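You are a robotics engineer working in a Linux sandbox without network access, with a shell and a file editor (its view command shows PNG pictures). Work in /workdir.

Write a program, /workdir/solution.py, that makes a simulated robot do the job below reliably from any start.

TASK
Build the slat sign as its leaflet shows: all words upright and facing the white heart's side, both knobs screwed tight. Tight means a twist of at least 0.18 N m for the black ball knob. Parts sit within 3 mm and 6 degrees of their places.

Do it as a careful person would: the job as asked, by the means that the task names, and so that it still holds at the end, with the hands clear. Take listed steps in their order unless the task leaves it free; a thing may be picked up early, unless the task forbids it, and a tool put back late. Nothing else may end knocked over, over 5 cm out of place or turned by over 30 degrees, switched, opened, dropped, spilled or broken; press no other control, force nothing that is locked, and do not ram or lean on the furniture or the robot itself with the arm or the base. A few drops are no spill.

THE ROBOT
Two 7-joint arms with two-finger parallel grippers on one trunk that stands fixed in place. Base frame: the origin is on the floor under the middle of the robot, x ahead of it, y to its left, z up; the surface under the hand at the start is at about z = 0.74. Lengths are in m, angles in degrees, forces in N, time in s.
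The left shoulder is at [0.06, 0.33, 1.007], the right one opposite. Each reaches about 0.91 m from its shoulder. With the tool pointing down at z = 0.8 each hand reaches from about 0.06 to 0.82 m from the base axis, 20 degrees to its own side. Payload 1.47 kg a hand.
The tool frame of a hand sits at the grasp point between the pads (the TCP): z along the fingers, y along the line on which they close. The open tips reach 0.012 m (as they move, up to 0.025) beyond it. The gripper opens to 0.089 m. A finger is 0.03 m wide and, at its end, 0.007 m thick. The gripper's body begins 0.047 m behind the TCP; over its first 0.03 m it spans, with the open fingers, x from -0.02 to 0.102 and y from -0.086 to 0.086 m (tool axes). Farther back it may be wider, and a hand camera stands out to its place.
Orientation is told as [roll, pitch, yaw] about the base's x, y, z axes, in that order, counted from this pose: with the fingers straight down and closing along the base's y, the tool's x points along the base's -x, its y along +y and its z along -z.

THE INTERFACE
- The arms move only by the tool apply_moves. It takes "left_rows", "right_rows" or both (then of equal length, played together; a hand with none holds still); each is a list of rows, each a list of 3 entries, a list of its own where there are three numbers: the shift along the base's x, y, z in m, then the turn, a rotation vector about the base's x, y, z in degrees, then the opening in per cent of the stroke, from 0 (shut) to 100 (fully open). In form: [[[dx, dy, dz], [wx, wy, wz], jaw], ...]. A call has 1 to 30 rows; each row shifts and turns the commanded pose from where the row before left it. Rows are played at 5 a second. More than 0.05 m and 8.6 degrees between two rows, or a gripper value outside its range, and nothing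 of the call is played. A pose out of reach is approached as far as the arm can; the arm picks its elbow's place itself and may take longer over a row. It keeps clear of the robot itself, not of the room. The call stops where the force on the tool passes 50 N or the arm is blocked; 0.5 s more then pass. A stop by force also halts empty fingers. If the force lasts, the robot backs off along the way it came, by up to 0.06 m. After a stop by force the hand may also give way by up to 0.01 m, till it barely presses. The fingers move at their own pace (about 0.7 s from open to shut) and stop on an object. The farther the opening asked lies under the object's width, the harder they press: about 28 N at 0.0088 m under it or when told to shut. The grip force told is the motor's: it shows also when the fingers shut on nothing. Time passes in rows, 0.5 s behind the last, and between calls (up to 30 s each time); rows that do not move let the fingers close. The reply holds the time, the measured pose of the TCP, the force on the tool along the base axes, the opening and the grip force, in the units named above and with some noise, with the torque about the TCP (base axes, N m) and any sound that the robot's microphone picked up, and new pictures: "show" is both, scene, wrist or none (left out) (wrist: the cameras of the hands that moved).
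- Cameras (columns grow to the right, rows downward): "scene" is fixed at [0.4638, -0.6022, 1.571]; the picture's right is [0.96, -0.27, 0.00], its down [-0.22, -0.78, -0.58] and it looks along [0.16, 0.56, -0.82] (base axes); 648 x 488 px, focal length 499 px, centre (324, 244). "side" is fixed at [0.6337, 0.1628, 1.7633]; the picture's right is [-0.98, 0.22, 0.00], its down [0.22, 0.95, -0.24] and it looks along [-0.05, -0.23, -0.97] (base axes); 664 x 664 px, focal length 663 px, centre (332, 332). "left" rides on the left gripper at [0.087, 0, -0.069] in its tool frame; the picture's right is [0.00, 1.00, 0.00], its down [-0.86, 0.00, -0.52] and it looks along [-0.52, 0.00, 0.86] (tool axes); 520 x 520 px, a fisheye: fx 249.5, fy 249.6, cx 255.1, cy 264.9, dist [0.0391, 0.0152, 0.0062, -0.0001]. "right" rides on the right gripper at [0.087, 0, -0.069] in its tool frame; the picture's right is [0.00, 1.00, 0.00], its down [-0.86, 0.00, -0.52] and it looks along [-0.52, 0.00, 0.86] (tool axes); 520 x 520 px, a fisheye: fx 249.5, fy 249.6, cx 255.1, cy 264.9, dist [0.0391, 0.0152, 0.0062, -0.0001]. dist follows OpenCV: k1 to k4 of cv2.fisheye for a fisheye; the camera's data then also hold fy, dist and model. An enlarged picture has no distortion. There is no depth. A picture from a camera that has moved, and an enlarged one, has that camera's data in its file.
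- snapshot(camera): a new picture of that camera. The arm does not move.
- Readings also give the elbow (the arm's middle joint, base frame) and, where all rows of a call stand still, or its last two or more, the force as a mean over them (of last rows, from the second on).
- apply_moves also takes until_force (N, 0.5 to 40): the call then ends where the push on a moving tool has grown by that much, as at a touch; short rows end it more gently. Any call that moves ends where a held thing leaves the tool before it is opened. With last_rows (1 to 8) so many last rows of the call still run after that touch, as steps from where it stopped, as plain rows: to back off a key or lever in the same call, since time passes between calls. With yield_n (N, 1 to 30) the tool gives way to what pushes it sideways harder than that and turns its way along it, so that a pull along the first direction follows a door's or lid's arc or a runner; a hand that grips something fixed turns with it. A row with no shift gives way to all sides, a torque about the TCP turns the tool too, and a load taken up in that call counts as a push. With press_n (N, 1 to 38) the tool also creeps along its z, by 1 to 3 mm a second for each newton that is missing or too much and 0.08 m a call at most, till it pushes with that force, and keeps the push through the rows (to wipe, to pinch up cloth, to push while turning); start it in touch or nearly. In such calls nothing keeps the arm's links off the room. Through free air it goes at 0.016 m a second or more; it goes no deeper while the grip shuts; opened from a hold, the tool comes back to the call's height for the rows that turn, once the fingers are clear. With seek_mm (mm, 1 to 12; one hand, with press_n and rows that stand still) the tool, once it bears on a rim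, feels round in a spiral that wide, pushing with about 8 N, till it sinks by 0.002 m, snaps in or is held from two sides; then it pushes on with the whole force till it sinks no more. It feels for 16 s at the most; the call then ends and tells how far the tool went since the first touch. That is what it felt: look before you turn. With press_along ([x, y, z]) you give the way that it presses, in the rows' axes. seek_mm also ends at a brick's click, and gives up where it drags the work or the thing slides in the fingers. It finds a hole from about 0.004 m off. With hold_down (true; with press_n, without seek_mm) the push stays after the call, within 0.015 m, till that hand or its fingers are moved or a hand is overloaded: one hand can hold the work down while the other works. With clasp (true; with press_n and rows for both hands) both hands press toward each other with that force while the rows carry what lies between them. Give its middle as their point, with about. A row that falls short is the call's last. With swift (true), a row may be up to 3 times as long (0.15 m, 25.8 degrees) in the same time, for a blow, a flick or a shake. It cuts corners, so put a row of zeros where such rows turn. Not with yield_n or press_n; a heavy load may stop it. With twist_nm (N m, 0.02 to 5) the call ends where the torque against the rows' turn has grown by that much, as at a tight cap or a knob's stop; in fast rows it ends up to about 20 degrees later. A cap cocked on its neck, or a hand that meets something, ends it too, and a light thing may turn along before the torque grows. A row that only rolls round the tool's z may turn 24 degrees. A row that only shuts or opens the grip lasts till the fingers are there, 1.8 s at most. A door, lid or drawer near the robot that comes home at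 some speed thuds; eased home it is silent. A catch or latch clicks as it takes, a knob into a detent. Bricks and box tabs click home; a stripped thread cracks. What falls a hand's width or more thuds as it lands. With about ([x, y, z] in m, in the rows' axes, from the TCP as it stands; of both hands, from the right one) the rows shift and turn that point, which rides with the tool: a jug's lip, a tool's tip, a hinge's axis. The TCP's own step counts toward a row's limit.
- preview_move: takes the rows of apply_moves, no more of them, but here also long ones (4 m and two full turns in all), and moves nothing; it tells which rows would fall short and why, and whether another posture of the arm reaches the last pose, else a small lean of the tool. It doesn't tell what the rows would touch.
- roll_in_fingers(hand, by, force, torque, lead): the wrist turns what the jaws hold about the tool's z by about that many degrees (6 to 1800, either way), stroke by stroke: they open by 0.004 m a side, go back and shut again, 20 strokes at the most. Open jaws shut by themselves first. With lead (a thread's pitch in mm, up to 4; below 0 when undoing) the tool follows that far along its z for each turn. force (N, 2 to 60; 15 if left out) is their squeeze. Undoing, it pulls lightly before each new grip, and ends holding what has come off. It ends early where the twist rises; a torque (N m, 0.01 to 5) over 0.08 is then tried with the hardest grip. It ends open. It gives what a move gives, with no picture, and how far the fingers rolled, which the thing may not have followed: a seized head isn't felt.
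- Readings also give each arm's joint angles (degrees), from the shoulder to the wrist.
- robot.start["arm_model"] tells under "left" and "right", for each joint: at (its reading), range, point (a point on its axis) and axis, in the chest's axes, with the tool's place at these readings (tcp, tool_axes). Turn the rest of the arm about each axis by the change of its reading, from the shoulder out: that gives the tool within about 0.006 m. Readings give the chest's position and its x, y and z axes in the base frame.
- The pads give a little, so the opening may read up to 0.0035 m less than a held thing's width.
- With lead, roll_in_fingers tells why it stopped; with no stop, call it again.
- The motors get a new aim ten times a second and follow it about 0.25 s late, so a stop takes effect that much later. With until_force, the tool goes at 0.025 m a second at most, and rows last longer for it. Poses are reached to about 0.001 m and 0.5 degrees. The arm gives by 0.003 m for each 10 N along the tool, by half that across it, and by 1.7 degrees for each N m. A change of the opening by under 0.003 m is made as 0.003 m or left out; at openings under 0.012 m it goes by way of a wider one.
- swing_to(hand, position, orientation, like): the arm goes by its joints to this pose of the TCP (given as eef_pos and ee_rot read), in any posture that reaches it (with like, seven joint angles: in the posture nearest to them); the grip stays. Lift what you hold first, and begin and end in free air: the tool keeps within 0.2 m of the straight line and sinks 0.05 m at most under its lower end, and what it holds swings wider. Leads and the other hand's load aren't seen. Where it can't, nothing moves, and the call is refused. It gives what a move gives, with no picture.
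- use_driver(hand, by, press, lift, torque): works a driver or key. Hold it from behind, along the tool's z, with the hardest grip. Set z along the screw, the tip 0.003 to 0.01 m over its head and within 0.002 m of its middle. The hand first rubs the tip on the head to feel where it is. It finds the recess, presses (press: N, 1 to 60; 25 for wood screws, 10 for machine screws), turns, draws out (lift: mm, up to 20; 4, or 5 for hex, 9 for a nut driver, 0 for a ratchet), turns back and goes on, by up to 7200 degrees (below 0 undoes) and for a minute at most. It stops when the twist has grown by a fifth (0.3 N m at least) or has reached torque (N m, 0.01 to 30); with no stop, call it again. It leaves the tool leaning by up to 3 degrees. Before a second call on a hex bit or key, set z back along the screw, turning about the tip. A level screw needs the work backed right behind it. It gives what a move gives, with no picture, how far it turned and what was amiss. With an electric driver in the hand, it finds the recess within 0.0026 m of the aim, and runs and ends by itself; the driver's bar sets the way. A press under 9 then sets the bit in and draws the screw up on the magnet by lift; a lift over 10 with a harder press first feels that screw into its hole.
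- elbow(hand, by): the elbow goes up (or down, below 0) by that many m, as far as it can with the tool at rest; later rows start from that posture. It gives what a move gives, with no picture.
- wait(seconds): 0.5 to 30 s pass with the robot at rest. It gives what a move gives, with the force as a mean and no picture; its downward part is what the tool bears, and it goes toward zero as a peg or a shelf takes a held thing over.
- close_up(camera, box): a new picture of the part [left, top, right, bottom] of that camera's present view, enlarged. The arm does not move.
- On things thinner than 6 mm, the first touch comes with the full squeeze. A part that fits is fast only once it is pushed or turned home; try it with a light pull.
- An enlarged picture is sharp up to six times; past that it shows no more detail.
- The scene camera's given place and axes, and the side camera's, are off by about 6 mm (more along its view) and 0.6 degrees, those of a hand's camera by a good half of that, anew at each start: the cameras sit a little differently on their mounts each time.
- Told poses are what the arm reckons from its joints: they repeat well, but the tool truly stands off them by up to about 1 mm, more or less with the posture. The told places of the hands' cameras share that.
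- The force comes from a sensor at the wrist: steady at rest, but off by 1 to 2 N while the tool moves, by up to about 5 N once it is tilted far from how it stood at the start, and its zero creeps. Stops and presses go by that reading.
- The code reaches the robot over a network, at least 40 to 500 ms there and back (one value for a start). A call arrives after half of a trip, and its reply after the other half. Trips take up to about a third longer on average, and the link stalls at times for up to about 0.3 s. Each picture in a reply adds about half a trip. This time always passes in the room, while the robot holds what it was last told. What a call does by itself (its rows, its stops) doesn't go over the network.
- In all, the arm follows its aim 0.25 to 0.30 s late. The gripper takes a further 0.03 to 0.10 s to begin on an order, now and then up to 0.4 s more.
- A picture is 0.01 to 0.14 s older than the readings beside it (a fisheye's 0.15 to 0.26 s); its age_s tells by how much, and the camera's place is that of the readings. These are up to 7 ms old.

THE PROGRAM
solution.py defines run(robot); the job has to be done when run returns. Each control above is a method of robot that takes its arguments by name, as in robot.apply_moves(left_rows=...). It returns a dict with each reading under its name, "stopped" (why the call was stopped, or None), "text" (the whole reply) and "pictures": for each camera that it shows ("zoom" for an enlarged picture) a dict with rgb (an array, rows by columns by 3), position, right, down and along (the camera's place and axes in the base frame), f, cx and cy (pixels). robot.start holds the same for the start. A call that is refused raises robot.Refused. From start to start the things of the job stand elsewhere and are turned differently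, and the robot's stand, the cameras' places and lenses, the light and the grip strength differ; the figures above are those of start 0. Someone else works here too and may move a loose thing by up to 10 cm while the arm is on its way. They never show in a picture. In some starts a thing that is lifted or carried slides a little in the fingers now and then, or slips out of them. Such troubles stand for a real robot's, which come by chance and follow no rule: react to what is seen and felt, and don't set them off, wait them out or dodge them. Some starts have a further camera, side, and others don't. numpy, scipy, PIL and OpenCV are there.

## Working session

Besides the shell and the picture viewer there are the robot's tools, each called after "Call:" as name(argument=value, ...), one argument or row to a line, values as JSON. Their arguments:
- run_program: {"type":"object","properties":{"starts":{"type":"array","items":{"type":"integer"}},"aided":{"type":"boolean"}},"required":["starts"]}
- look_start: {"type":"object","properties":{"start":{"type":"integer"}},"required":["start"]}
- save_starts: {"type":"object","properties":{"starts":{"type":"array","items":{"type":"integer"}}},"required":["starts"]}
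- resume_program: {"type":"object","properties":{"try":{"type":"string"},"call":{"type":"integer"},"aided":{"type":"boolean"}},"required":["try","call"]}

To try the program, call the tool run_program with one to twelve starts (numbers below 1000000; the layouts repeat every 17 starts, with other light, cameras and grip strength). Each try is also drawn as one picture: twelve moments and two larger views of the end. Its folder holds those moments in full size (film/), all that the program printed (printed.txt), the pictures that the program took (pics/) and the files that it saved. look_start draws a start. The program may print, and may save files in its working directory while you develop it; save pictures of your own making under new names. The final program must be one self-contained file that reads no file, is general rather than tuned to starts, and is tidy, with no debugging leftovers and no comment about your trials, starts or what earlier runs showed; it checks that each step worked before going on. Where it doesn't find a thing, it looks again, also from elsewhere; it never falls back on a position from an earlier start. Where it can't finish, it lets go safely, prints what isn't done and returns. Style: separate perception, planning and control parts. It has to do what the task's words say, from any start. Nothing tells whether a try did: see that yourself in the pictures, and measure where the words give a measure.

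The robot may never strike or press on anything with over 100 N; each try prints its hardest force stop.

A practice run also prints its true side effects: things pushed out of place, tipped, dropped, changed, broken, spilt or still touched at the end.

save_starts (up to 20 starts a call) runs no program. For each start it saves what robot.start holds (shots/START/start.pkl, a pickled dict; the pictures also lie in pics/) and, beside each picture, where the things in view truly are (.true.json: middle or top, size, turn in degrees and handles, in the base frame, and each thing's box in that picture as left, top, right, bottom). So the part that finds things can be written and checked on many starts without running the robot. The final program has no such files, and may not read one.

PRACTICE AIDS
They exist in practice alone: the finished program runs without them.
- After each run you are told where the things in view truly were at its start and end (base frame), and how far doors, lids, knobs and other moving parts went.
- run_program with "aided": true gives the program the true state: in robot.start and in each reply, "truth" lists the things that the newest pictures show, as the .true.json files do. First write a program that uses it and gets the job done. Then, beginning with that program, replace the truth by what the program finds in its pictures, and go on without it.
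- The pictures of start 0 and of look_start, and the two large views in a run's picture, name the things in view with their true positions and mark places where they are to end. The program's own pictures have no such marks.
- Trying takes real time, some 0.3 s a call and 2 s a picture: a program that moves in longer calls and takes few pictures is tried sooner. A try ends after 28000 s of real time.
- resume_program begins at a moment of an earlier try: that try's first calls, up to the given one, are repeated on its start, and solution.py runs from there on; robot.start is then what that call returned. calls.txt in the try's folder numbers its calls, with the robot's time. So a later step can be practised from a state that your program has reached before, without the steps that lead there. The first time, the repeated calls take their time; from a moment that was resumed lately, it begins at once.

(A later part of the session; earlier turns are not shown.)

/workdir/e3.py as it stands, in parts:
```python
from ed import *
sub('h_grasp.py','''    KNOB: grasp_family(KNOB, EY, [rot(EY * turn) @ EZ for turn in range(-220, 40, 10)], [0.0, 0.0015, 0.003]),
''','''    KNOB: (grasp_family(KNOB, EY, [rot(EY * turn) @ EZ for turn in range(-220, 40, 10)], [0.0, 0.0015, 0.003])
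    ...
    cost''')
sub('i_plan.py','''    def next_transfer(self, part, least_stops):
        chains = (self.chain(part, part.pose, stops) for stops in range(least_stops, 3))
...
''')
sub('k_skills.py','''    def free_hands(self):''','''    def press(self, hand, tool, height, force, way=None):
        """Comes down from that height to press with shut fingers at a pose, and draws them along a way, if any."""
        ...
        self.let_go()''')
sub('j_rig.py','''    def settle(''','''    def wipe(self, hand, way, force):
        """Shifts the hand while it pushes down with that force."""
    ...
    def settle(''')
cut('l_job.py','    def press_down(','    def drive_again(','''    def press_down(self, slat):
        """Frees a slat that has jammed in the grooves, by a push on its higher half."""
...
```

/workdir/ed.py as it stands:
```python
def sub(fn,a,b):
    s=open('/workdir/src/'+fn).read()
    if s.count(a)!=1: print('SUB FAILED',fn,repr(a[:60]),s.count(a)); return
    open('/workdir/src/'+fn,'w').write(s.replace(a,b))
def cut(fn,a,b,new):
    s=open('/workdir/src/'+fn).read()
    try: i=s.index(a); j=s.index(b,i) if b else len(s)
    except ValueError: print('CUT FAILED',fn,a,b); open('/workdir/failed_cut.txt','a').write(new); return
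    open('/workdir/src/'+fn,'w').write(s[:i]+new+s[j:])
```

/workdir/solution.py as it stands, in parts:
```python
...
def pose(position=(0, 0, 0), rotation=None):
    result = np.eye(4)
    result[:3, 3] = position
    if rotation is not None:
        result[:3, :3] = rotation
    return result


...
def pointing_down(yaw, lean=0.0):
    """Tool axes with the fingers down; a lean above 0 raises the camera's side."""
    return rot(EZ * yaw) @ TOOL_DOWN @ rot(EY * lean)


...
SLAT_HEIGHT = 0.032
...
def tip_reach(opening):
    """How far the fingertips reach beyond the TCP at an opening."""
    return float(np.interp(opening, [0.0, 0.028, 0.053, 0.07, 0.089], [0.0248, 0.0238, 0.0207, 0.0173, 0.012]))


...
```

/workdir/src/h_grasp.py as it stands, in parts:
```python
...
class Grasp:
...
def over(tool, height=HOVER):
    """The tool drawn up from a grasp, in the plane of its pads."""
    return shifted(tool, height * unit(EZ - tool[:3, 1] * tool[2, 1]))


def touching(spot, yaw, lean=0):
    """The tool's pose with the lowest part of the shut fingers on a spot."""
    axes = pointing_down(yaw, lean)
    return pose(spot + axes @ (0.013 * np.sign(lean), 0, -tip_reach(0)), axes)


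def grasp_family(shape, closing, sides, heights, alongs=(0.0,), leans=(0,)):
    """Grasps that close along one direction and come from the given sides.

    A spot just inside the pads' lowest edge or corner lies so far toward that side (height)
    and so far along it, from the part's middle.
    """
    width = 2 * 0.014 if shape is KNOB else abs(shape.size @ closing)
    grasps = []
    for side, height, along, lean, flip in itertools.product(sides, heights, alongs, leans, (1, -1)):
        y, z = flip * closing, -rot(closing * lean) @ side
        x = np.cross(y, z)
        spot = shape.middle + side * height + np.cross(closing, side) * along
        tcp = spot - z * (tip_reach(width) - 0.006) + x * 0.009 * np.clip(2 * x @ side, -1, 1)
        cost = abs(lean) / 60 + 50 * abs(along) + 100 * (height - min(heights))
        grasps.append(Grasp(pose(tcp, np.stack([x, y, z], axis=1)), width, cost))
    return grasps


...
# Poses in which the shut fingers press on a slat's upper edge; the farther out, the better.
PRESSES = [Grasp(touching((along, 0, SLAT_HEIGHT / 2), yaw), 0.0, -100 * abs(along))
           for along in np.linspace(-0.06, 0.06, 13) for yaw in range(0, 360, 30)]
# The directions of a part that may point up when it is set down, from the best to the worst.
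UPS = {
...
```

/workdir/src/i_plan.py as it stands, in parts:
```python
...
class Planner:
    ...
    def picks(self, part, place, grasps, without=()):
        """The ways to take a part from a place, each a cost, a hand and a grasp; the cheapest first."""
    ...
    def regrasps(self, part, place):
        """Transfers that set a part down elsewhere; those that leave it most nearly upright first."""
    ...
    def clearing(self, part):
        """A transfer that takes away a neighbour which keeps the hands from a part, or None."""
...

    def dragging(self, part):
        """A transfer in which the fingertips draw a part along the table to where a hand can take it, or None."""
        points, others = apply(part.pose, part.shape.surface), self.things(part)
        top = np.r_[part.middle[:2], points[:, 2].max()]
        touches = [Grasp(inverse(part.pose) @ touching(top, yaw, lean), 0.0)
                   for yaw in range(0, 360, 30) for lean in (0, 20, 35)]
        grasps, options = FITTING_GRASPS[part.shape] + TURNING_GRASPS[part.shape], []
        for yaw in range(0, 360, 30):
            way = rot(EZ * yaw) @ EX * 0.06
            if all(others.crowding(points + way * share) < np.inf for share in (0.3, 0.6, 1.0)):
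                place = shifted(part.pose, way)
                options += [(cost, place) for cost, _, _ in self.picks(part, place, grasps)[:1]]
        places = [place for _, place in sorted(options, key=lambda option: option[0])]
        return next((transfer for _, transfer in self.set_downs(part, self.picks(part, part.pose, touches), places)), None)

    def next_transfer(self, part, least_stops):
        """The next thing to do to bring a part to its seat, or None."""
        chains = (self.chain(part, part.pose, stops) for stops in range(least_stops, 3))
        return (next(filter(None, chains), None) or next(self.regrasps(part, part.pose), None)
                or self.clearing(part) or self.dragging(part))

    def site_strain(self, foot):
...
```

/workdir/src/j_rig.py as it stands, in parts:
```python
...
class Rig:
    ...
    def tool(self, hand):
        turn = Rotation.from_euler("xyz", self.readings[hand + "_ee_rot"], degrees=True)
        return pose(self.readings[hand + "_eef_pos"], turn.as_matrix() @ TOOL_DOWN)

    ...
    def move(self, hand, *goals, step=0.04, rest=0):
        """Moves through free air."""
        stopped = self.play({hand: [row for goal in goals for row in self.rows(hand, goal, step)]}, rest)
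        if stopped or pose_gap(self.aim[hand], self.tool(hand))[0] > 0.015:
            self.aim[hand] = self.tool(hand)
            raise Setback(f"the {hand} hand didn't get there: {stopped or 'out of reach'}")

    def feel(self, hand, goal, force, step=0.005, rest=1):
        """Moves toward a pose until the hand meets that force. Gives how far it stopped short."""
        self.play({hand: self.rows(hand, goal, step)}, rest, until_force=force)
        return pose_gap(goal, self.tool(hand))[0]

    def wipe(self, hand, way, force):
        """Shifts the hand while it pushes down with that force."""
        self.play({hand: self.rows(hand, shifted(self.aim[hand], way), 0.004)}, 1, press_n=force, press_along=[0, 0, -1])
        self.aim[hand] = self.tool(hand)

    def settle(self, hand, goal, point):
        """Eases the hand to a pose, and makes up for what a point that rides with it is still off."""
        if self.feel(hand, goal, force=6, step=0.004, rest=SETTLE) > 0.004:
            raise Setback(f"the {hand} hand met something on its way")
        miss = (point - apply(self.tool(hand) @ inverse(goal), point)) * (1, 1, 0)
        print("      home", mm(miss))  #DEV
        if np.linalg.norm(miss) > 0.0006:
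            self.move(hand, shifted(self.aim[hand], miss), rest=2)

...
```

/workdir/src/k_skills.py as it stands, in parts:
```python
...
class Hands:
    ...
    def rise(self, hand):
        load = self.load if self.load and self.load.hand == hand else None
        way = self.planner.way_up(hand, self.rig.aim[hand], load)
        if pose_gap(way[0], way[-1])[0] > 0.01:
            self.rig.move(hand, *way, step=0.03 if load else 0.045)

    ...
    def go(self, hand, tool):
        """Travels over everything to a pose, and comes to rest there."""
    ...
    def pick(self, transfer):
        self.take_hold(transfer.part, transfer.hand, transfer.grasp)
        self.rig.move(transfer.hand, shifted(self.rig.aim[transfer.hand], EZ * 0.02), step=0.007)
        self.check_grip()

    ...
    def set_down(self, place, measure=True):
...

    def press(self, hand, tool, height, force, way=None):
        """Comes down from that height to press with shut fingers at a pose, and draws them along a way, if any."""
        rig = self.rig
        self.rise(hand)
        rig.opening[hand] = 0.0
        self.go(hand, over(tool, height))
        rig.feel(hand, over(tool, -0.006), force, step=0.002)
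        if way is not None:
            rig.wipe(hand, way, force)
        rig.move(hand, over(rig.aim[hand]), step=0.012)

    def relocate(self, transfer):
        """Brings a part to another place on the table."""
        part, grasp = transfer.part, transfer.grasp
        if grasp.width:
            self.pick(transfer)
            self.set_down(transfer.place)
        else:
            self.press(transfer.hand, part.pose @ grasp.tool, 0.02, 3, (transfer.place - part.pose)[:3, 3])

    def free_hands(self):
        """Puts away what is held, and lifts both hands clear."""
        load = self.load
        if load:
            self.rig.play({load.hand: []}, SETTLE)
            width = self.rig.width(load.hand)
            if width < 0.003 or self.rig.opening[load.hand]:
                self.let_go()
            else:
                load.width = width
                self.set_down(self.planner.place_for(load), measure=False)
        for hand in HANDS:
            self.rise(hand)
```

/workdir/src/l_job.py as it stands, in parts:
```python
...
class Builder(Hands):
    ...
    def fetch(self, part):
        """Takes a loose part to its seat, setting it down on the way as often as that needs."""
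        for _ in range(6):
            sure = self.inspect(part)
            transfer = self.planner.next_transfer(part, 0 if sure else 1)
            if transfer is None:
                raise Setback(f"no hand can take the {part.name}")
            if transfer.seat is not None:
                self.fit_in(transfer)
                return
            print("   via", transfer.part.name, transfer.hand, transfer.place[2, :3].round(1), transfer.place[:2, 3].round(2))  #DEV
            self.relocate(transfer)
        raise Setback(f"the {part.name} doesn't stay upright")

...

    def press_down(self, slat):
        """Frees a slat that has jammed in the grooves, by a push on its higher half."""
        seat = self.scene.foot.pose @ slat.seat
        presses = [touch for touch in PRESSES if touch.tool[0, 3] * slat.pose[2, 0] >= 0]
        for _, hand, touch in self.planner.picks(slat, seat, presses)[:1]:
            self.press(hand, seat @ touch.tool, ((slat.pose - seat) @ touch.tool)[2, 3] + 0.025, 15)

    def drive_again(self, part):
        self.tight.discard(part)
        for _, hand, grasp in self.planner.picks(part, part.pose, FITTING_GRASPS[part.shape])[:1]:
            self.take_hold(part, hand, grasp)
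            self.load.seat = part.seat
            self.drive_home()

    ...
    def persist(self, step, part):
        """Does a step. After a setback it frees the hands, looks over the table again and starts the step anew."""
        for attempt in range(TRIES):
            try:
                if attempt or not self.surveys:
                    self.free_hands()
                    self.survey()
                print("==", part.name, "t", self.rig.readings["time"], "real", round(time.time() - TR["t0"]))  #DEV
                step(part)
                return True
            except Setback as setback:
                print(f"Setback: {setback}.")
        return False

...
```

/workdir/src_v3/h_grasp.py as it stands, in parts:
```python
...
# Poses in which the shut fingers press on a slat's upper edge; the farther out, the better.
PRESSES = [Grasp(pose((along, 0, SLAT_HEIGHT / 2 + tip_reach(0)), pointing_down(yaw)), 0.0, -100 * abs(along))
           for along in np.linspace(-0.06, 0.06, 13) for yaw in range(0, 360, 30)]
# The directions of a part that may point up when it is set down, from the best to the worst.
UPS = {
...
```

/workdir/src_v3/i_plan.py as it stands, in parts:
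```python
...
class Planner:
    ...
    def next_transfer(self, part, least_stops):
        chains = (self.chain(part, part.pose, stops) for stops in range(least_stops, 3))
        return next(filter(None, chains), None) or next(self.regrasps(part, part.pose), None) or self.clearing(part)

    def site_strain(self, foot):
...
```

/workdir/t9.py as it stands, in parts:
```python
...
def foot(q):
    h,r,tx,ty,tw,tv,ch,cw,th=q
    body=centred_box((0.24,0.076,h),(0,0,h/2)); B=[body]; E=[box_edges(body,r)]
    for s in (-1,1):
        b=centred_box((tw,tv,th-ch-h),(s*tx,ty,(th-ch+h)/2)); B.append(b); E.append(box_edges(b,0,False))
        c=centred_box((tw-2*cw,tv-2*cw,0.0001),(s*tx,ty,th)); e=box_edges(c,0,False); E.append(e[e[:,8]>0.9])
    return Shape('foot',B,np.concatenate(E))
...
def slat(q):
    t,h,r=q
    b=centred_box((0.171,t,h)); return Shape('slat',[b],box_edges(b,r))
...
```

```bash
cd /workdir && grep -h "DRAG\|press_n" runs/020*/out.txt | cut -c1-250
```

```text
DRAG plan green slat T 102 11 (array([-60.,   0.,   0.]), 0)
   #50 t137 apply r {'press_n': 3, 'press_along': [0, 0, -1]} [256.2 107.2 761.3] [-0.2, -0.2, 179.8] F[0.0, 0.0, -0.1] M-0.01 w0.0  heard: thud
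DRAG plan first post T 90 9 (array([60.,  0.,  0.]), 0)
   #49 t117 apply r {'press_n': 3, 'press_along': [0, 0, -1]} [ 467.3 -384.2  792.5] [-0.1, 0.1, -120.1] F[-0.4, 0.0, 0.2] M0.0 w0.0  
DRAG result [13.8 -0.4 -0.5] 90
DRAG plan white slat T 0 10 (array([  0., -60.,   0.]), 0)
   #94 t234 apply l {'press_n': 3, 'press_along': [0, 0, -1]} [358.2 283.2 804.7] [0.1, 0.2, -90.2] F[0.2, 1.4, 3.5] M0.01 w0.0  
DRAG result [ 0.1  0.  -0.5] 0
DRAG plan rail T 0 9 (array([52., 30.,  0.]), 0)
   #139 t349 apply r {'press_n': 3, 'press_along': [0, 0, -1]} [ 455.8 -125.1  776.1] [-0.1, -0.2, -90.1] F[-0.2, 0.0, 0.3] M0.01 w0.0  
DRAG result [-0.4 -0.4 -0.4] 0
DRAG plan first knob T 0 10 (array([-60.,   0.,   0.]), 0)
   #188 t480 apply r {'press_n': 3, 'press_along': [0, 0, -1]} [309.1 132.9 796.6] [-0.1, 0.0, -60.0] F[0.1, -0.3, 0.2] M0.01 w0.0  heard: thud
DRAG result [ 153.4 -453.2   -9.9] 0
```

```bash
cd /workdir && cat > e4.py <<'EOF'
from ed import *
cut('i_plan.py','    def dragging(','    def next_transfer(','')
sub('i_plan.py','''        return (next(filter(None, chains), None) or next(self.regrasps(part, part.pose), None)
                or self.clearing(part) or self.dragging(part))
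''','''        return next(filter(None, chains), None) or next(self.regrasps(part, part.pose), None) or self.clearing(part)
''')
cut('j_rig.py','    def wipe(','    def settle(','')
cut('k_skills.py','    def press(','    def free_hands(','')
cut('h_grasp.py','def touching(','def grasp_family(','')
cut('h_grasp.py','PRESSES = [','# The directions','''PRESSES = [Grasp(pose((along, 0, SLAT_HEIGHT / 2 + tip_reach(0)), pointing_down(yaw)), 0.0, -100 * abs(along))
           for along in np.linspace(-0.06, 0.06, 13) for yaw in range(0, 360, 30)]
''')
cut('l_job.py','    def press_down(','    def drive_again(','''    def press_down(self, slat):
        """Frees a slat that has jammed in the grooves, by a push on its higher half."""
        rig, seat = self.rig, self.scene.foot.pose @ slat.seat
        presses = [press for press in PRESSES if press.tool[0, 3] * slat.pose[2, 0] >= 0]
        for _, hand, press in self.planner.picks(slat, seat, presses)[:1]:
            home = seat @ press.tool
            rig.opening[hand] = 0.0
            self.go(hand, over(home, (slat.pose @ press.tool - home)[2, 3] + 0.025))
            rig.feel(hand, over(home, -0.006), force=15, step=0.002)
            rig.move(hand, over(rig.aim[hand]), step=0.012)
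            self.rise(hand)

''')
sub('l_job.py','''            self.relocate(transfer)
        raise''','''            self.pick(transfer)
            self.set_down(transfer.place)
        raise''')
sub('l_job.py','''            self.relocate(transfer)
            self.inspect''','''            self.pick(transfer)
            self.set_down(transfer.place)
            self.inspect''')
sub('l_job.py','''            except Setback as setback:
                print(f"Setback: {setback}.")
        return False''','''            except (Setback, ValueError, cv2.error) as setback:  # the latter two: pictures with nothing to go by
                isinstance(setback, Setback) or __import__("traceback").print_exc(file=sys.stdout)  #DEV
                print(f"Setback: {setback}.")
        return False''')
EOF
python3 e4.py; ./mk.sh
python3 -m pyflakes solution.py 2>&1 | head
```

```text
python3.13: No module named pyflakes
```

Call:
run_program(
  starts=[102,103,104,105,106,107,108,109,110,111,112,115],
)

```text
start 102: the program ran to its end; ended at 1396 s after 516 calls; force stops 0; side effects: none; picture: runs/021_start102/film.png
truly, at the start (base frame, m): sign foot middle [0.592, -0.068, 0.771], turned 116.0 degrees; grooved post middle [0.632, -0.393, 0.826], turned 75.0 degrees; grooved post middle [0.637, -0.231, 0.826], turned 180.0 degrees; brown slat middle [0.491, 0.257, 0.765], turned 85.0 degrees; green slat middle [0.575, 0.178, 0.765], turned -89.0 degrees; white slat middle [0.405, 0.007, 0.765], turned -144.0 degrees; black slat middle [0.647, 0.179, 0.765], turned 76.0 degrees; top rail middle [0.39, -0.259, 0.756], turned -87.0 degrees; black ball knob middle [0.457, -0.268, 0.764], turned -111.0 degrees; black ball knob middle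 [0.525, -0.341, 0.764], turned -110.0 degrees; blue project board middle [0.503, -0.068, 0.749], turned -89.0 degrees
truly, at the end (base frame, m): sign foot middle [0.591, -0.068, 0.771], turned 116.0 degrees; grooved post middle [0.632, -0.154, 0.848], turned 113.0 degrees; grooved post middle [0.55, 0.017, 0.848], turned -68.0 degrees; brown slat middle [0.591, -0.068, 0.787], turned 116.0 degrees; green slat middle [0.591, -0.069, 0.819], turned 116.0 degrees; white slat middle [0.591, -0.068, 0.851], turned 116.0 degrees; black slat middle [0.591, -0.068, 0.883], turned 116.0 degrees; top rail middle [0.592, -0.069, 0.907], turned -64.0 degrees; black ball knob middle [0.632, -0.154, 0.929], turned -106.0 degrees; black ball knob middle [0.55, 0.017, 0.929], turned -107.0 degrees

start 103: the program ran to its end; ended at 1543 s after 555 calls; force stops 0; side effects: none; picture: runs/021_start103/film.png
truly, at the start (base frame, m): sign foot middle [0.435, -0.07, 0.771], turned -90.0 degrees; grooved post middle [0.519, -0.341, 0.826], turned -89.0 degrees; grooved post middle [0.469, -0.368, 0.826], turned -118.0 degrees; brown slat middle [0.264, 0.215, 0.765], turned -107.0 degrees; green slat middle [0.584, 0.094, 0.765], turned -100.0 degrees; white slat middle [0.331, 0.114, 0.765], turned 92.0 degrees; black slat middle [0.43, 0.175, 0.765], turned -90.0 degrees; top rail middle [0.3, -0.26, 0.756], turned -88.0 degrees; black ball knob middle [0.404, -0.232, 0.764], turned -151.0 degrees; black ball knob middle [0.467, -0.313, 0.764], turned 170.0 degrees; blue project board middle [0.415, -0.07, 0.749], turned -90.0 degrees; slat sign leaflet middle [0.75, -0.099, 0.873], turned -80.0 degrees
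truly, at the end (base frame, m): sign foot middle [0.435, -0.071, 0.771], turned -90.0 degrees; grooved post middle [0.435, 0.024, 0.848], turned -93.0 degrees; grooved post middle [0.435, -0.166, 0.848], turned 87.0 degrees; brown slat middle [0.435, -0.071, 0.787], turned -90.0 degrees; green slat middle [0.435, -0.071, 0.819], turned -90.0 degrees; white slat middle [0.435, -0.071, 0.851], turned -90.0 degrees; black slat middle [0.435, -0.071, 0.883], turned -90.0 degrees; top rail middle [0.435, -0.071, 0.907], turned -90.0 degrees; black ball knob middle [0.435, -0.166, 0.929], turned 132.0 degrees; black ball knob middle [0.435, 0.024, 0.929], turned -124.0 degrees; tea towel middle [0.558, 0.493, 0.757], its own corners [[0.684, 0.495, 0.742], [0.588, 0.503, 0.741], [0.435, 0.425, 0.741], [0.507, 0.535, 0.755]], 19% lying open

start 104: the program ran to its end; ended at 1361 s after 452 calls; force stops 0; side effects: none; picture: runs/021_start104/film.png
truly, at the start (base frame, m): sign foot middle [0.486, -0.129, 0.771], turned -55.0 degrees; grooved post middle [0.373, -0.293, 0.826], turned -130.0 degrees; grooved post middle [0.498, -0.304, 0.826], turned 67.0 degrees; brown slat middle [0.364, 0.118, 0.765], turned -89.0 degrees; green slat middle [0.452, 0.184, 0.765], turned 120.0 degrees; white slat middle [0.268, 0.189, 0.765], turned -101.0 degrees; black slat middle [0.553, 0.125, 0.765], turned -100.0 degrees; top rail middle [0.302, -0.318, 0.756], turned -87.0 degrees; black ball knob middle [0.567, -0.323, 0.764], turned -84.0 degrees; black ball knob middle [0.489, -0.385, 0.764], turned -22.0 degrees; blue project board middle [0.414, -0.126, 0.749], turned -89.0 degrees
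truly, at the end (base frame, m): sign foot middle [0.485, -0.129, 0.771], turned -55.0 degrees; grooved post middle [0.54, -0.206, 0.848], turned 122.0 degrees; grooved post middle [0.431, -0.051, 0.848], turned -58.0 degrees; brown slat middle [0.486, -0.129, 0.787], turned -54.0 degrees; green slat middle [0.485, -0.129, 0.819], turned -54.0 degrees; white slat middle [0.485, -0.128, 0.851], turned -54.0 degrees; black slat middle [0.485, -0.128, 0.883], turned -54.0 degrees; top rail middle [0.485, -0.128, 0.907], turned 126.0 degrees; black ball knob middle [0.431, -0.051, 0.929], turned 106.0 degrees; black ball knob middle [0.54, -0.206, 0.929], turned 173.0 degrees; tea towel middle [0.558, 0.493, 0.757], its own corners [[0.684, 0.495, 0.742], [0.588, 0.503, 0.741], [0.435, 0.425, 0.741], [0.507, 0.535, 0.755]], 19% lying open

start 105: the program ran to its end; ended at 910 s after 439 calls; force stops 0; side effects: none; picture: runs/021_start105/film.png
truly, at the start (base frame, m): sign foot middle [0.627, -0.061, 0.771], turned -99.0 degrees; grooved post middle [0.667, -0.261, 0.826], turned -175.0 degrees; grooved post middle [0.678, -0.214, 0.826], turned 178.0 degrees; brown slat middle [0.495, 0.359, 0.765], turned -83.0 degrees; green slat middle [0.317, 0.107, 0.747], turned 107.0 degrees; white slat middle [0.41, 0.275, 0.765], turned -90.0 degrees; black slat middle [0.629, 0.329, 0.765], turned 110.0 degrees; top rail middle [0.4, -0.16, 0.756], turned -88.0 degrees; black ball knob middle [0.508, -0.329, 0.755], turned 162.0 degrees; black ball knob middle [0.569, -0.302, 0.764], turned 96.0 degrees; blue project board middle [0.515, 0.03, 0.749], turned -90.0 degrees
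truly, at the end (base frame, m): sign foot middle [0.607, -0.041, 0.771], turned -99.0 degrees; grooved post middle [0.592, -0.135, 0.848], turned 81.0 degrees; grooved post middle [0.622, 0.053, 0.848], turned -101.0 degrees; brown slat middle [0.607, -0.041, 0.787], turned -99.0 degrees; green slat middle [0.425, 0.158, 0.759], turned -103.0 degrees; white slat middle [0.408, 0.275, 0.765], turned -90.0 degrees; black slat middle [0.629, 0.329, 0.765], turned 110.0 degrees; top rail middle [0.4, -0.16, 0.756], turned -88.0 degrees; black ball knob middle [0.508, -0.329, 0.755], turned 162.0 degrees; black ball knob middle [0.569, -0.302, 0.764], turned 96.0 degrees

start 106: the program ran to its end; ended at 1292 s after 473 calls; force stops 0; side effects: none; picture: runs/021_start106/film.png
truly, at the start (base frame, m): sign foot middle [0.505, -0.093, 0.771], turned 9.0 degrees; grooved post middle [0.638, -0.331, 0.826], turned -116.0 degrees; grooved post middle [0.525, -0.548, 0.753], turned 177.0 degrees; brown slat middle [0.471, 0.142, 0.765], turned -91.0 degrees; green slat middle [0.655, -0.028, 0.765], turned 87.0 degrees; white slat middle [0.392, 0.207, 0.765], turned -116.0 degrees; black slat middle [0.533, 0.094, 0.765], turned -99.0 degrees; top rail middle [0.395, -0.292, 0.756], turned -89.0 degrees; black ball knob middle [0.535, -0.407, 0.764], turned -97.0 degrees; black ball knob middle [0.331, -0.067, 0.76], turned -152.0 degrees; blue project board middle [0.513, -0.104, 0.749], turned -91.0 degrees
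truly, at the end (base frame, m): sign foot middle [0.506, -0.092, 0.771], turned 8.0 degrees; grooved post middle [0.6, -0.078, 0.848], turned -175.0 degrees; grooved post middle [0.412, -0.105, 0.848], turned 5.0 degrees; brown slat middle [0.506, -0.092, 0.787], turned 9.0 degrees; green slat middle [0.506, -0.092, 0.819], turned 9.0 degrees; white slat middle [0.505, -0.092, 0.851], turned 9.0 degrees; black slat middle [0.505, -0.092, 0.883], turned 9.0 degrees; top rail middle [0.505, -0.091, 0.907], turned -171.0 degrees; black ball knob middle [0.6, -0.078, 0.929], turned 159.0 degrees; black ball knob middle [0.412, -0.105, 0.929], turned 10.0 degrees

start 107: the program ran to its end; ended at 3938 s after 1102 calls; force stops 0; side effects: none; picture: runs/021_start107/film.png
truly, at the start (base frame, m): sign foot middle [0.502, -0.068, 0.771], turned 110.0 degrees; grooved post middle [0.554, -0.343, 0.826], turned -167.0 degrees; grooved post middle [0.437, -0.339, 0.826], turned -23.0 degrees; brown slat middle [0.539, 0.171, 0.765], turned 83.0 degrees; green slat middle [0.261, 0.231, 0.765], turned 68.0 degrees; white slat middle [0.372, 0.258, 0.765], turned 87.0 degrees; black slat middle [0.429, 0.166, 0.765], turned -91.0 degrees; top rail middle [0.293, -0.267, 0.756], turned -89.0 degrees; black ball knob middle [0.219, -0.306, 0.754], turned 90.0 degrees; black ball knob middle [0.56, -0.256, 0.764], turned 125.0 degrees; blue project board middle [0.411, -0.079, 0.749], turned -91.0 degrees; slat sign leaflet middle [0.719, -0.057, 0.873], turned -86.0 degrees
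truly, at the end (base frame, m): sign foot middle [0.501, -0.066, 0.771], turned 107.0 degrees; grooved post middle [0.473, 0.024, 0.848], turned -76.0 degrees; grooved post middle [0.529, -0.157, 0.848], turned 105.0 degrees; brown slat middle [0.501, -0.066, 0.787], turned 107.0 degrees; green slat middle [0.501, -0.066, 0.819], turned 107.0 degrees; white slat middle [0.501, -0.067, 0.851], turned 108.0 degrees; black slat middle [0.501, -0.066, 0.883], turned 108.0 degrees; top rail middle [0.501, -0.067, 0.907], turned -73.0 degrees; black ball knob middle [0.473, 0.024, 0.929], turned -19.0 degrees; black ball knob middle [0.529, -0.157, 0.929], turned -160.0 degrees; tea towel middle [0.558, 0.493, 0.757], its own corners [[0.684, 0.495, 0.742], [0.588, 0.503, 0.741], [0.435, 0.425, 0.741], [0.507, 0.535, 0.755]], 19% lying open

start 108: the program ran to its end; ended at 1299 s after 493 calls; force stops 0; side effects: none; picture: runs/021_start108/film.png
truly, at the start (base frame, m): sign foot middle [0.483, -0.01, 0.771], turned -89.0 degrees; grooved post middle [0.584, -0.376, 0.817], turned 114.0 degrees; grooved post middle [0.695, -0.266, 0.798], turned -88.0 degrees; brown slat middle [0.601, 0.111, 0.765], turned -73.0 degrees; green slat middle [0.562, 0.266, 0.765], turned -168.0 degrees; white slat middle [0.343, 0.267, 0.765], turned -24.0 degrees; black slat middle [0.417, 0.154, 0.765], turned -174.0 degrees; top rail middle [0.349, -0.201, 0.756], turned -87.0 degrees; black ball knob middle [0.411, 0.074, 0.764], turned 172.0 degrees; black ball knob middle [0.575, -0.221, 0.764], turned -80.0 degrees; blue project board middle [0.463, -0.01, 0.749], turned -89.0 degrees; tea towel middle [0.608, 0.543, 0.757], its own corners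 [[0.734, 0.545, 0.742], [0.638, 0.553, 0.741], [0.485, 0.475, 0.741], [0.557, 0.585, 0.755]], 19% lying open
truly, at the end (base frame, m): sign foot middle [0.484, -0.011, 0.771], turned -90.0 degrees; grooved post middle [0.484, -0.106, 0.848], turned 87.0 degrees; grooved post middle [0.483, 0.084, 0.848], turned -92.0 degrees; brown slat middle [0.484, -0.011, 0.787], turned -89.0 degrees; green slat middle [0.484, -0.011, 0.819], turned -89.0 degrees; white slat middle [0.484, -0.011, 0.851], turned -89.0 degrees; black slat middle [0.484, -0.011, 0.883], turned -89.0 degrees; top rail middle [0.484, -0.01, 0.907], turned -90.0 degrees; black ball knob middle [0.484, -0.106, 0.929], turned 120.0 degrees; black ball knob middle [0.483, 0.084, 0.929], turned 76.0 degrees; tea towel middle [0.608, 0.543, 0.757], its own corners [[0.734, 0.545, 0.742], [0.638, 0.553, 0.741], [0.485, 0.475, 0.741], [0.557, 0.585, 0.755]], 19% lying open

start 109: the program ran to its end; ended at 1571 s after 526 calls; force stops 0; side effects: none; picture: runs/021_start109/film.png
truly, at the start (base frame, m): sign foot middle [0.537, 0.036, 0.771], turned -90.0 degrees; grooved post middle [0.405, -0.397, 0.756], turned -104.0 degrees; grooved post middle [0.613, -0.3, 0.826], turned -14.0 degrees; brown slat middle [0.527, 0.315, 0.765], turned -142.0 degrees; green slat middle [0.677, 0.331, 0.765], turned 100.0 degrees; white slat middle [0.358, 0.343, 0.765], turned 81.0 degrees; black slat middle [0.647, 0.119, 0.765], turned 83.0 degrees; top rail middle [0.403, -0.155, 0.756], turned -88.0 degrees; black ball knob middle [0.37, 0.134, 0.764], turned -34.0 degrees; black ball knob middle [0.522, -0.321, 0.755], turned -130.0 degrees; blue project board middle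 [0.517, 0.035, 0.749], turned -90.0 degrees
truly, at the end (base frame, m): sign foot middle [0.538, 0.035, 0.771], turned -90.0 degrees; grooved post middle [0.538, -0.06, 0.848], turned 87.0 degrees; grooved post middle [0.538, 0.13, 0.848], turned -93.0 degrees; brown slat middle [0.538, 0.035, 0.787], turned -90.0 degrees; green slat middle [0.538, 0.034, 0.819], turned -90.0 degrees; white slat middle [0.538, 0.035, 0.851], turned -90.0 degrees; black slat middle [0.538, 0.035, 0.883], turned -90.0 degrees; top rail middle [0.539, 0.035, 0.907], turned -90.0 degrees; black ball knob middle [0.538, -0.06, 0.929], turned 35.0 degrees; black ball knob middle [0.538, 0.13, 0.929], turned 91.0 degrees

start 110: the program ran to its end; ended at 1332 s after 505 calls; force stops 0; side effects: none; picture: runs/021_start110/film.png
truly, at the start (base frame, m): sign foot middle [0.383, -0.108, 0.771], turned 95.0 degrees; grooved post middle [0.559, -0.295, 0.826], turned -43.0 degrees; grooved post middle [0.463, -0.315, 0.826], turned -19.0 degrees; brown slat middle [0.294, 0.194, 0.765], turned -137.0 degrees; green slat middle [0.553, 0.017, 0.765], turned 68.0 degrees; white slat middle [0.258, 0.028, 0.765], turned -73.0 degrees; black slat middle [0.43, 0.175, 0.765], turned -90.0 degrees; top rail middle [0.3, -0.26, 0.756], turned -88.0 degrees; black ball knob middle [0.526, -0.44, 0.754], turned -139.0 degrees; black ball knob middle [0.465, -0.436, 0.755], turned 10.0 degrees; blue project board middle [0.415, -0.07, 0.749], turned -90.0 degrees; slat sign leaflet middle [0.732, -0.142, 0.873], turned -92.0 degrees
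truly, at the end (base frame, m): sign foot middle [0.383, -0.108, 0.771], turned 95.0 degrees; grooved post middle [0.374, -0.013, 0.848], turned -87.0 degrees; grooved post middle [0.392, -0.202, 0.848], turned 92.0 degrees; brown slat middle [0.383, -0.107, 0.787], turned 96.0 degrees; green slat middle [0.383, -0.108, 0.819], turned 96.0 degrees; white slat middle [0.383, -0.108, 0.851], turned 96.0 degrees; black slat middle [0.383, -0.108, 0.883], turned 96.0 degrees; top rail middle [0.383, -0.108, 0.907], turned -84.0 degrees; black ball knob middle [0.374, -0.013, 0.929], turned 68.0 degrees; black ball knob middle [0.392, -0.202, 0.929], turned -8.0 degrees; tea towel middle [0.558, 0.493, 0.757], its own corners [[0.684, 0.495, 0.742], [0.588, 0.503, 0.741], [0.435, 0.425, 0.741], [0.507, 0.535, 0.755]], 19% lying open

start 111: the program ran to its end; ended at 1203 s after 453 calls; force stops 0; side effects: none; picture: runs/021_start111/film.png
truly, at the start (base frame, m): sign foot middle [0.544, 0.001, 0.771], turned 108.0 degrees; grooved post middle [0.624, -0.286, 0.826], turned -141.0 degrees; grooved post middle [0.564, -0.348, 0.826], turned 13.0 degrees; brown slat middle [0.424, 0.228, 0.765], turned -89.0 degrees; green slat middle [0.556, 0.327, 0.765], turned 119.0 degrees; white slat middle [0.341, 0.267, 0.765], turned -46.0 degrees; black slat middle [0.329, 0.084, 0.765], turned -42.0 degrees; top rail middle [0.359, -0.208, 0.756], turned -87.0 degrees; black ball knob middle [0.562, -0.274, 0.764], turned 28.0 degrees; black ball knob middle [0.579, -0.188, 0.764], turned -70.0 degrees; blue project board middle [0.472, -0.017, 0.749], turned -89.0 degrees; slat sign leaflet middle [0.798, 0.052, 0.873], turned -96.0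 degrees
truly, at the end (base frame, m): sign foot middle [0.545, 0.0, 0.771], turned 107.0 degrees; grooved post middle [0.516, 0.09, 0.848], turned -75.0 degrees; grooved post middle [0.573, -0.091, 0.848], turned 104.0 degrees; brown slat middle [0.545, 0.0, 0.787], turned 108.0 degrees; green slat middle [0.545, -0.001, 0.819], turned 108.0 degrees; white slat middle [0.545, -0.001, 0.851], turned 108.0 degrees; black slat middle [0.545, 0.0, 0.883], turned 108.0 degrees; top rail middle [0.545, -0.001, 0.907], turned -72.0 degrees; black ball knob middle [0.516, 0.09, 0.929], turned -154.0 degrees; black ball knob middle [0.573, -0.091, 0.929], turned -77.0 degrees; tea towel middle [0.608, 0.543, 0.757], its own corners [[0.734, 0.545, 0.742], [0.638, 0.553, 0.741], [0.485, 0.475, 0.741], [0.557, 0.585, 0.755]], 19% lying open

start 112: the program ran to its end; ended at 1917 s after 707 calls; force stops 0; side effects: none; picture: runs/021_start112/film.png
truly, at the start (base frame, m): sign foot middle [0.56, -0.004, 0.771], turned 77.0 degrees; grooved post middle [0.556, -0.237, 0.826], turned 101.0 degrees; grooved post middle [0.409, -0.481, 0.756], turned -108.0 degrees; brown slat middle [0.397, 0.256, 0.765], turned 113.0 degrees; green slat middle [0.572, 0.256, 0.765], turned 107.0 degrees; white slat middle [0.325, 0.055, 0.765], turned -140.0 degrees; black slat middle [0.48, 0.225, 0.765], turned -90.0 degrees; top rail middle [0.35, -0.21, 0.756], turned -88.0 degrees; black ball knob middle [0.492, -0.348, 0.764], turned -87.0 degrees; black ball knob middle [0.573, -0.3, 0.764], turned -125.0 degrees; blue project board middle [0.465, -0.02, 0.749], turned -90.0 degrees; slat sign leaflet middle [0.772, -0.093, 0.873], turned -96.0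 degrees
truly, at the end (base frame, m): sign foot middle [0.562, -0.001, 0.771], turned 76.0 degrees; grooved post middle [0.539, -0.093, 0.848], turned 74.0 degrees; grooved post middle [0.584, 0.091, 0.848], turned -107.0 degrees; brown slat middle [0.561, -0.002, 0.787], turned 77.0 degrees; green slat middle [0.561, -0.001, 0.819], turned 77.0 degrees; white slat middle [0.562, -0.001, 0.851], turned 77.0 degrees; black slat middle [0.561, -0.002, 0.883], turned 77.0 degrees; top rail middle [0.562, -0.002, 0.907], turned -104.0 degrees; black ball knob middle [0.539, -0.093, 0.929], turned 55.0 degrees; black ball knob middle [0.584, 0.091, 0.929], turned -158.0 degrees; tea towel middle [0.608, 0.543, 0.757], its own corners [[0.734, 0.545, 0.742], [0.638, 0.553, 0.741], [0.485, 0.475, 0.741], [0.557, 0.585, 0.755]], 19% lying open

start 115: the program ran to its end; ended at 1398 s after 520 calls; force stops 0; side effects: none; picture: runs/021_start115/film.png
truly, at the start (base frame, m): sign foot middle [0.628, -0.072, 0.771], turned -16.0 degrees; grooved post middle [0.598, 0.062, 0.826], turned -54.0 degrees; grooved post middle [0.543, -0.344, 0.826], turned 159.0 degrees; brown slat middle [0.55, 0.123, 0.765], turned 95.0 degrees; green slat middle [0.716, 0.139, 0.765], turned 106.0 degrees; white slat middle [0.488, 0.301, 0.765], turned -85.0 degrees; black slat middle [0.369, 0.269, 0.748], turned -70.0 degrees; top rail middle [0.45, -0.21, 0.756], turned -88.0 degrees; black ball knob middle [0.63, -0.207, 0.764], turned 73.0 degrees; black ball knob middle [0.628, -0.28, 0.764], turned 177.0 degrees; blue project board middle [0.565, -0.02, 0.749], turned -90.0 degrees
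truly, at the end (base frame, m): sign foot middle [0.57, -0.05, 0.771], turned -16.0 degrees; grooved post middle [0.479, -0.023, 0.848], turned -19.0 degrees; grooved post middle [0.661, -0.077, 0.848], turned 160.0 degrees; brown slat middle [0.57, -0.05, 0.787], turned -16.0 degrees; green slat middle [0.57, -0.05, 0.819], turned -16.0 degrees; white slat middle [0.57, -0.05, 0.851], turned -16.0 degrees; black slat middle [0.57, -0.05, 0.883], turned -16.0 degrees; top rail middle [0.57, -0.049, 0.907], turned -16.0 degrees; black ball knob middle [0.479, -0.023, 0.929], turned 124.0 degrees; black ball knob middle [0.661, -0.077, 0.929], turned -130.0 degrees
```

```bash
cd /workdir; python3 s.py '021*' | cut -c1-260
```

```text
##### 021_start102
 found #38 second post [ 637.4 -231.7 824.7] y-107.0 T0.2 o0.50 d0.35 f0.87 
foot@44 firstpost@87 14.8 secondpos@151 Setback: the second post isn't in sight.
 found #116 second post [603.1 457.1 756. ] y59.4 T91.1 o0.47 d0.33 f0.76 
secondpos@197 Setback: the second post isn't in sight.
secondpos@267 14.5 brownslat@376  held #217 brown slat [591.3 -67.9 942.1] y115.5 T0.1 ch 0.3mm 0.2deg o0.60 d0.50 f0.94 
14.9 greenslat@452 14.6 whiteslat@532 14.6 blackslat@614 15.4 rail@687 15.2 firstknob@757 -0.5 4.5 secondkno@1084 -0.4 4.6 The sign is built and both knobs are tight.
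##### 021_start103
foot@51 firstpost@95 15.6 secondpos@169 15.4 brownslat@243  held #153 brown slat [435. -70.4 942.7] y-89.6 T0.1 ch 0.1mm 0.0deg o0.60 d0.56 f1.00 
15.5 greenslat@334 15.1 whiteslat@419 14.9 blackslat@505 14.8 rail@593 15.2 firstknob@671 -0.2 4.7 secondkno@998    via second knob right [0. 0. 1.] [ 0.28 -0.01]
 refit #432 second knob [271.1 -2.9 764.1] y-0.0 T0.0 ch 9.2mm 0.0deg o0.24 d0.21 f0.00 
Setback: the second knob isn't where it was.
secondkno@1153    via second knob left [0. 0. 1.] [ 0.28 -0.01]
-0.6 4.3 The sign is built and both knobs are tight.
##### 021_start104
foot@53 firstpost@98 14.8 secondpos@174 15.2 brownslat@250 15.2 greenslat@338 15.0 whiteslat@434 14.2 blackslat@528 15.1 rail@616 15.4 firstknob@710 0.3 5.5 secondkno@1030 -0.1 4.7 The sign is built and both knobs are tight.
##### 021_start105
foot@46 firstpost@131 16.0 secondpos@201 15.0 brownslat@272 15.0 greenslat@345    via green slat left [1. 0. 0.] [0.43 0.06]
   #203 t397 apply l  [409.4  73.1 880.1 STOP stopped in row 9 (left hand): the held thing left the tool; the commanded pose is now the measured one heard: thud
Setback: the left hand didn't get there: stopped in row 9 (left hand): the held thing left the tool; the commanded pose is now the measured one.
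greenslat@453    via green slat right [-1.  0.  0.] [0.43 0.06]
 exam #269 green slat [425.5 75. 851.7] y-118.6 T91.3 ch 22.8mm 5.9deg o0.33 d0.22 f0.17 
Setback: the green slat isn't where it was.
greenslat@594    via green slat right [1. 0. 0.] [0.43 0.06]
   #317 t656 apply r  [436.5 155.8 898.6 STOP stopped in row 6 (right hand): the held thing left the tool; the commanded pose is now the measured one heard: thud
Setback: the right hand didn't get there: stopped in row 6 (right hand): the held thing left the tool; the commanded pose is now the measured one.
greenslat@709 Setback: no hand can take the green slat.
greenslat@791 Setback: no hand can take the green slat.
greenslat@872 Setback: no hand can take the green slat.
The sign isn't finished. Not in place: green slat, white slat, black slat, rail, first knob, second knob.
##### 021_start106
foot@49 firstpost@92    via first post right [0. 0. 1.] [ 0.57 -0.22]
15.1 secondpos@203 14.3 brownslat@268 14.9 greenslat@347 14.2 whiteslat@422 15.0 blackslat@508 14.8 rail@587 15.1 firstknob@655 -0.1 5.1    seated first knob -2.2 0.0 False
secondkno@972 0.0 5.1 The sign is built and both knobs are tight.
##### 021_start107
foot@40 firstpost@81 14.9 secondpos@142 15.4 brownslat@202    #143 t241 apply l  [539.4 171.4 810.2 STOP stopped in row 3 (left hand): the held thing left the tool; the commanded pose is now the measured one 
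Setback: the left hand didn't get there: stopped in row 3 (left hand): the held thing left the tool; the commanded pose is now the measured one.
brownslat@289 15.3 greenslat@377 15.2 whiteslat@458 14.9 blackslat@540 15.3 rail@609 15.3 firstknob@674 -1.6 3.5 Setback: the first knob doesn't go all the way down.
firstknob@1897 Setback: the first knob doesn't go all the way down.
firstknob@2678 secondkno@2694    via second knob left [-1.  0.  0.] [ 0.33 -0.02]
   via second knob left [-0.3  0.   1. ] [ 0.33 -0.02]
-1.1 3.5 Setback: the second knob doesn't go all the way down.
secondkno@3920 The sign is built and both knobs are tight.
##### 021_start108
foot@42 firstpost@83 15.2 secondpos@152    via second post right [0. 0. 1.] [ 0.47 -0.25]
14.1 brownslat@263 15.0 greenslat@337 15.4 whiteslat@416 15.7 blackslat@493 14.7 rail@564 14.9 firstknob@627 -0.5 6.7 secondkno@937    via second knob right [0. 0. 1.] [ 0.32 -0.01]
0.1 5.1 The sign is built and both knobs are tight.
##### 021_start109
foot@47 firstpost@90    via first post right [0. 0. 1.] [ 0.52 -0.2 ]
15.0 secondpos@210  refit #123 second post [ 612.7 -299.5 824.6] y-13.6 T0.0 ch 0.7mm 0.1deg o0.97 d0.86 f0.57 
15.3 brownslat@283 15.2 greenslat@359 15.3 whiteslat@442 14.8 blackslat@523 15.2 rail@601 14.8 firstknob@679    via first knob right [0. 0. 1.] [0.38 0.01]
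-1.2 3.9 secondkno@1144 -0.8 4.2 The sign is built and both knobs are tight.
##### 021_start110
foot@40 firstpost@86 15.0 secondpos@147  refit #99 second post [ 559.3 -294.7 825. ] y-42.3 T0.0 ch 0.8mm 0.3deg o0.96 d0.81 f0.61 
14.5 brownslat@206 15.6 greenslat@283 15.1 whiteslat@374 14.9 blackslat@456 14.9 rail@539 14.7 firstknob@613 -0.7 4.3 secondkno@913    via second knob right [-1.  0.  0.] [ 0.53 -0.01]
   via second knob left [-0.3  0.   1. ] [ 0.53 -0.01]
-0.2 4.8 The sign is built and both knobs are tight.
##### 021_start111
foot@39 firstpost@82 15.2 secondpos@150 15.5 brownslat@215 15.3 greenslat@284 15.0 whiteslat@356 15.0 blackslat@435 15.5 rail@511 14.8 firstknob@578 -0.9 4.1 secondkno@889 -1.3 -1.2 3.9 The sign is built and both knobs are tight.
##### 021_start112
foot@49 firstpost@93    via first post right [0. 0. 1.] [ 0.44 -0.05]
   #89 t183 apply r  [ 435.9  -49.9 1106 STOP stopped in row 12 (right hand): the held thing left the tool; the commanded pose is now the measured one heard: thud
Setback: the right hand didn't get there: stopped in row 12 (right hand): the held thing left the tool; the commanded pose is now the measured one.
firstpost@239 15.4 secondpos@339 15.1 brownslat@415 15.7 greenslat@490 14.9 whiteslat@571 14.9 blackslat@655 15.3 rail@734 15.0 firstknob@819 -0.9 -1.2 -0.9 4.0 secondkno@1281 -1.1 -1.1 -1.0 -1.1 -1.1 -1.3 -0.9 -1.0 -1.0 -0.9 -1.0 -0.9 3.8 -1.1 -1.3 -0.9 -1.3 
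secondkno@1578 -0.3 5.0 The sign is built and both knobs are tight.
##### 021_start115
 found #38 second post [ 543.9 -345.2 823.6] y-26.3 T1.3 ch 1.4mm 1.3deg o0.61 d0.44 f0.75 
foot@45 firstpost@130 15.4 secondpos@196 15.6 brownslat@267 14.7 greenslat@347 15.1 whiteslat@434 15.1 blackslat@515 word matches [0.02 0.   0.04 0.  ]
   via black slat left [1. 0. 0.] [0.59 0.07]
swing refused
   via black slat left [0. 0. 1.] [0.48 0.1 ]
15.2 rail@694 14.6 firstknob@763 -0.3 4.6 secondkno@1084 -0.5 4.3 The sign is built and both knobs are tight.
```

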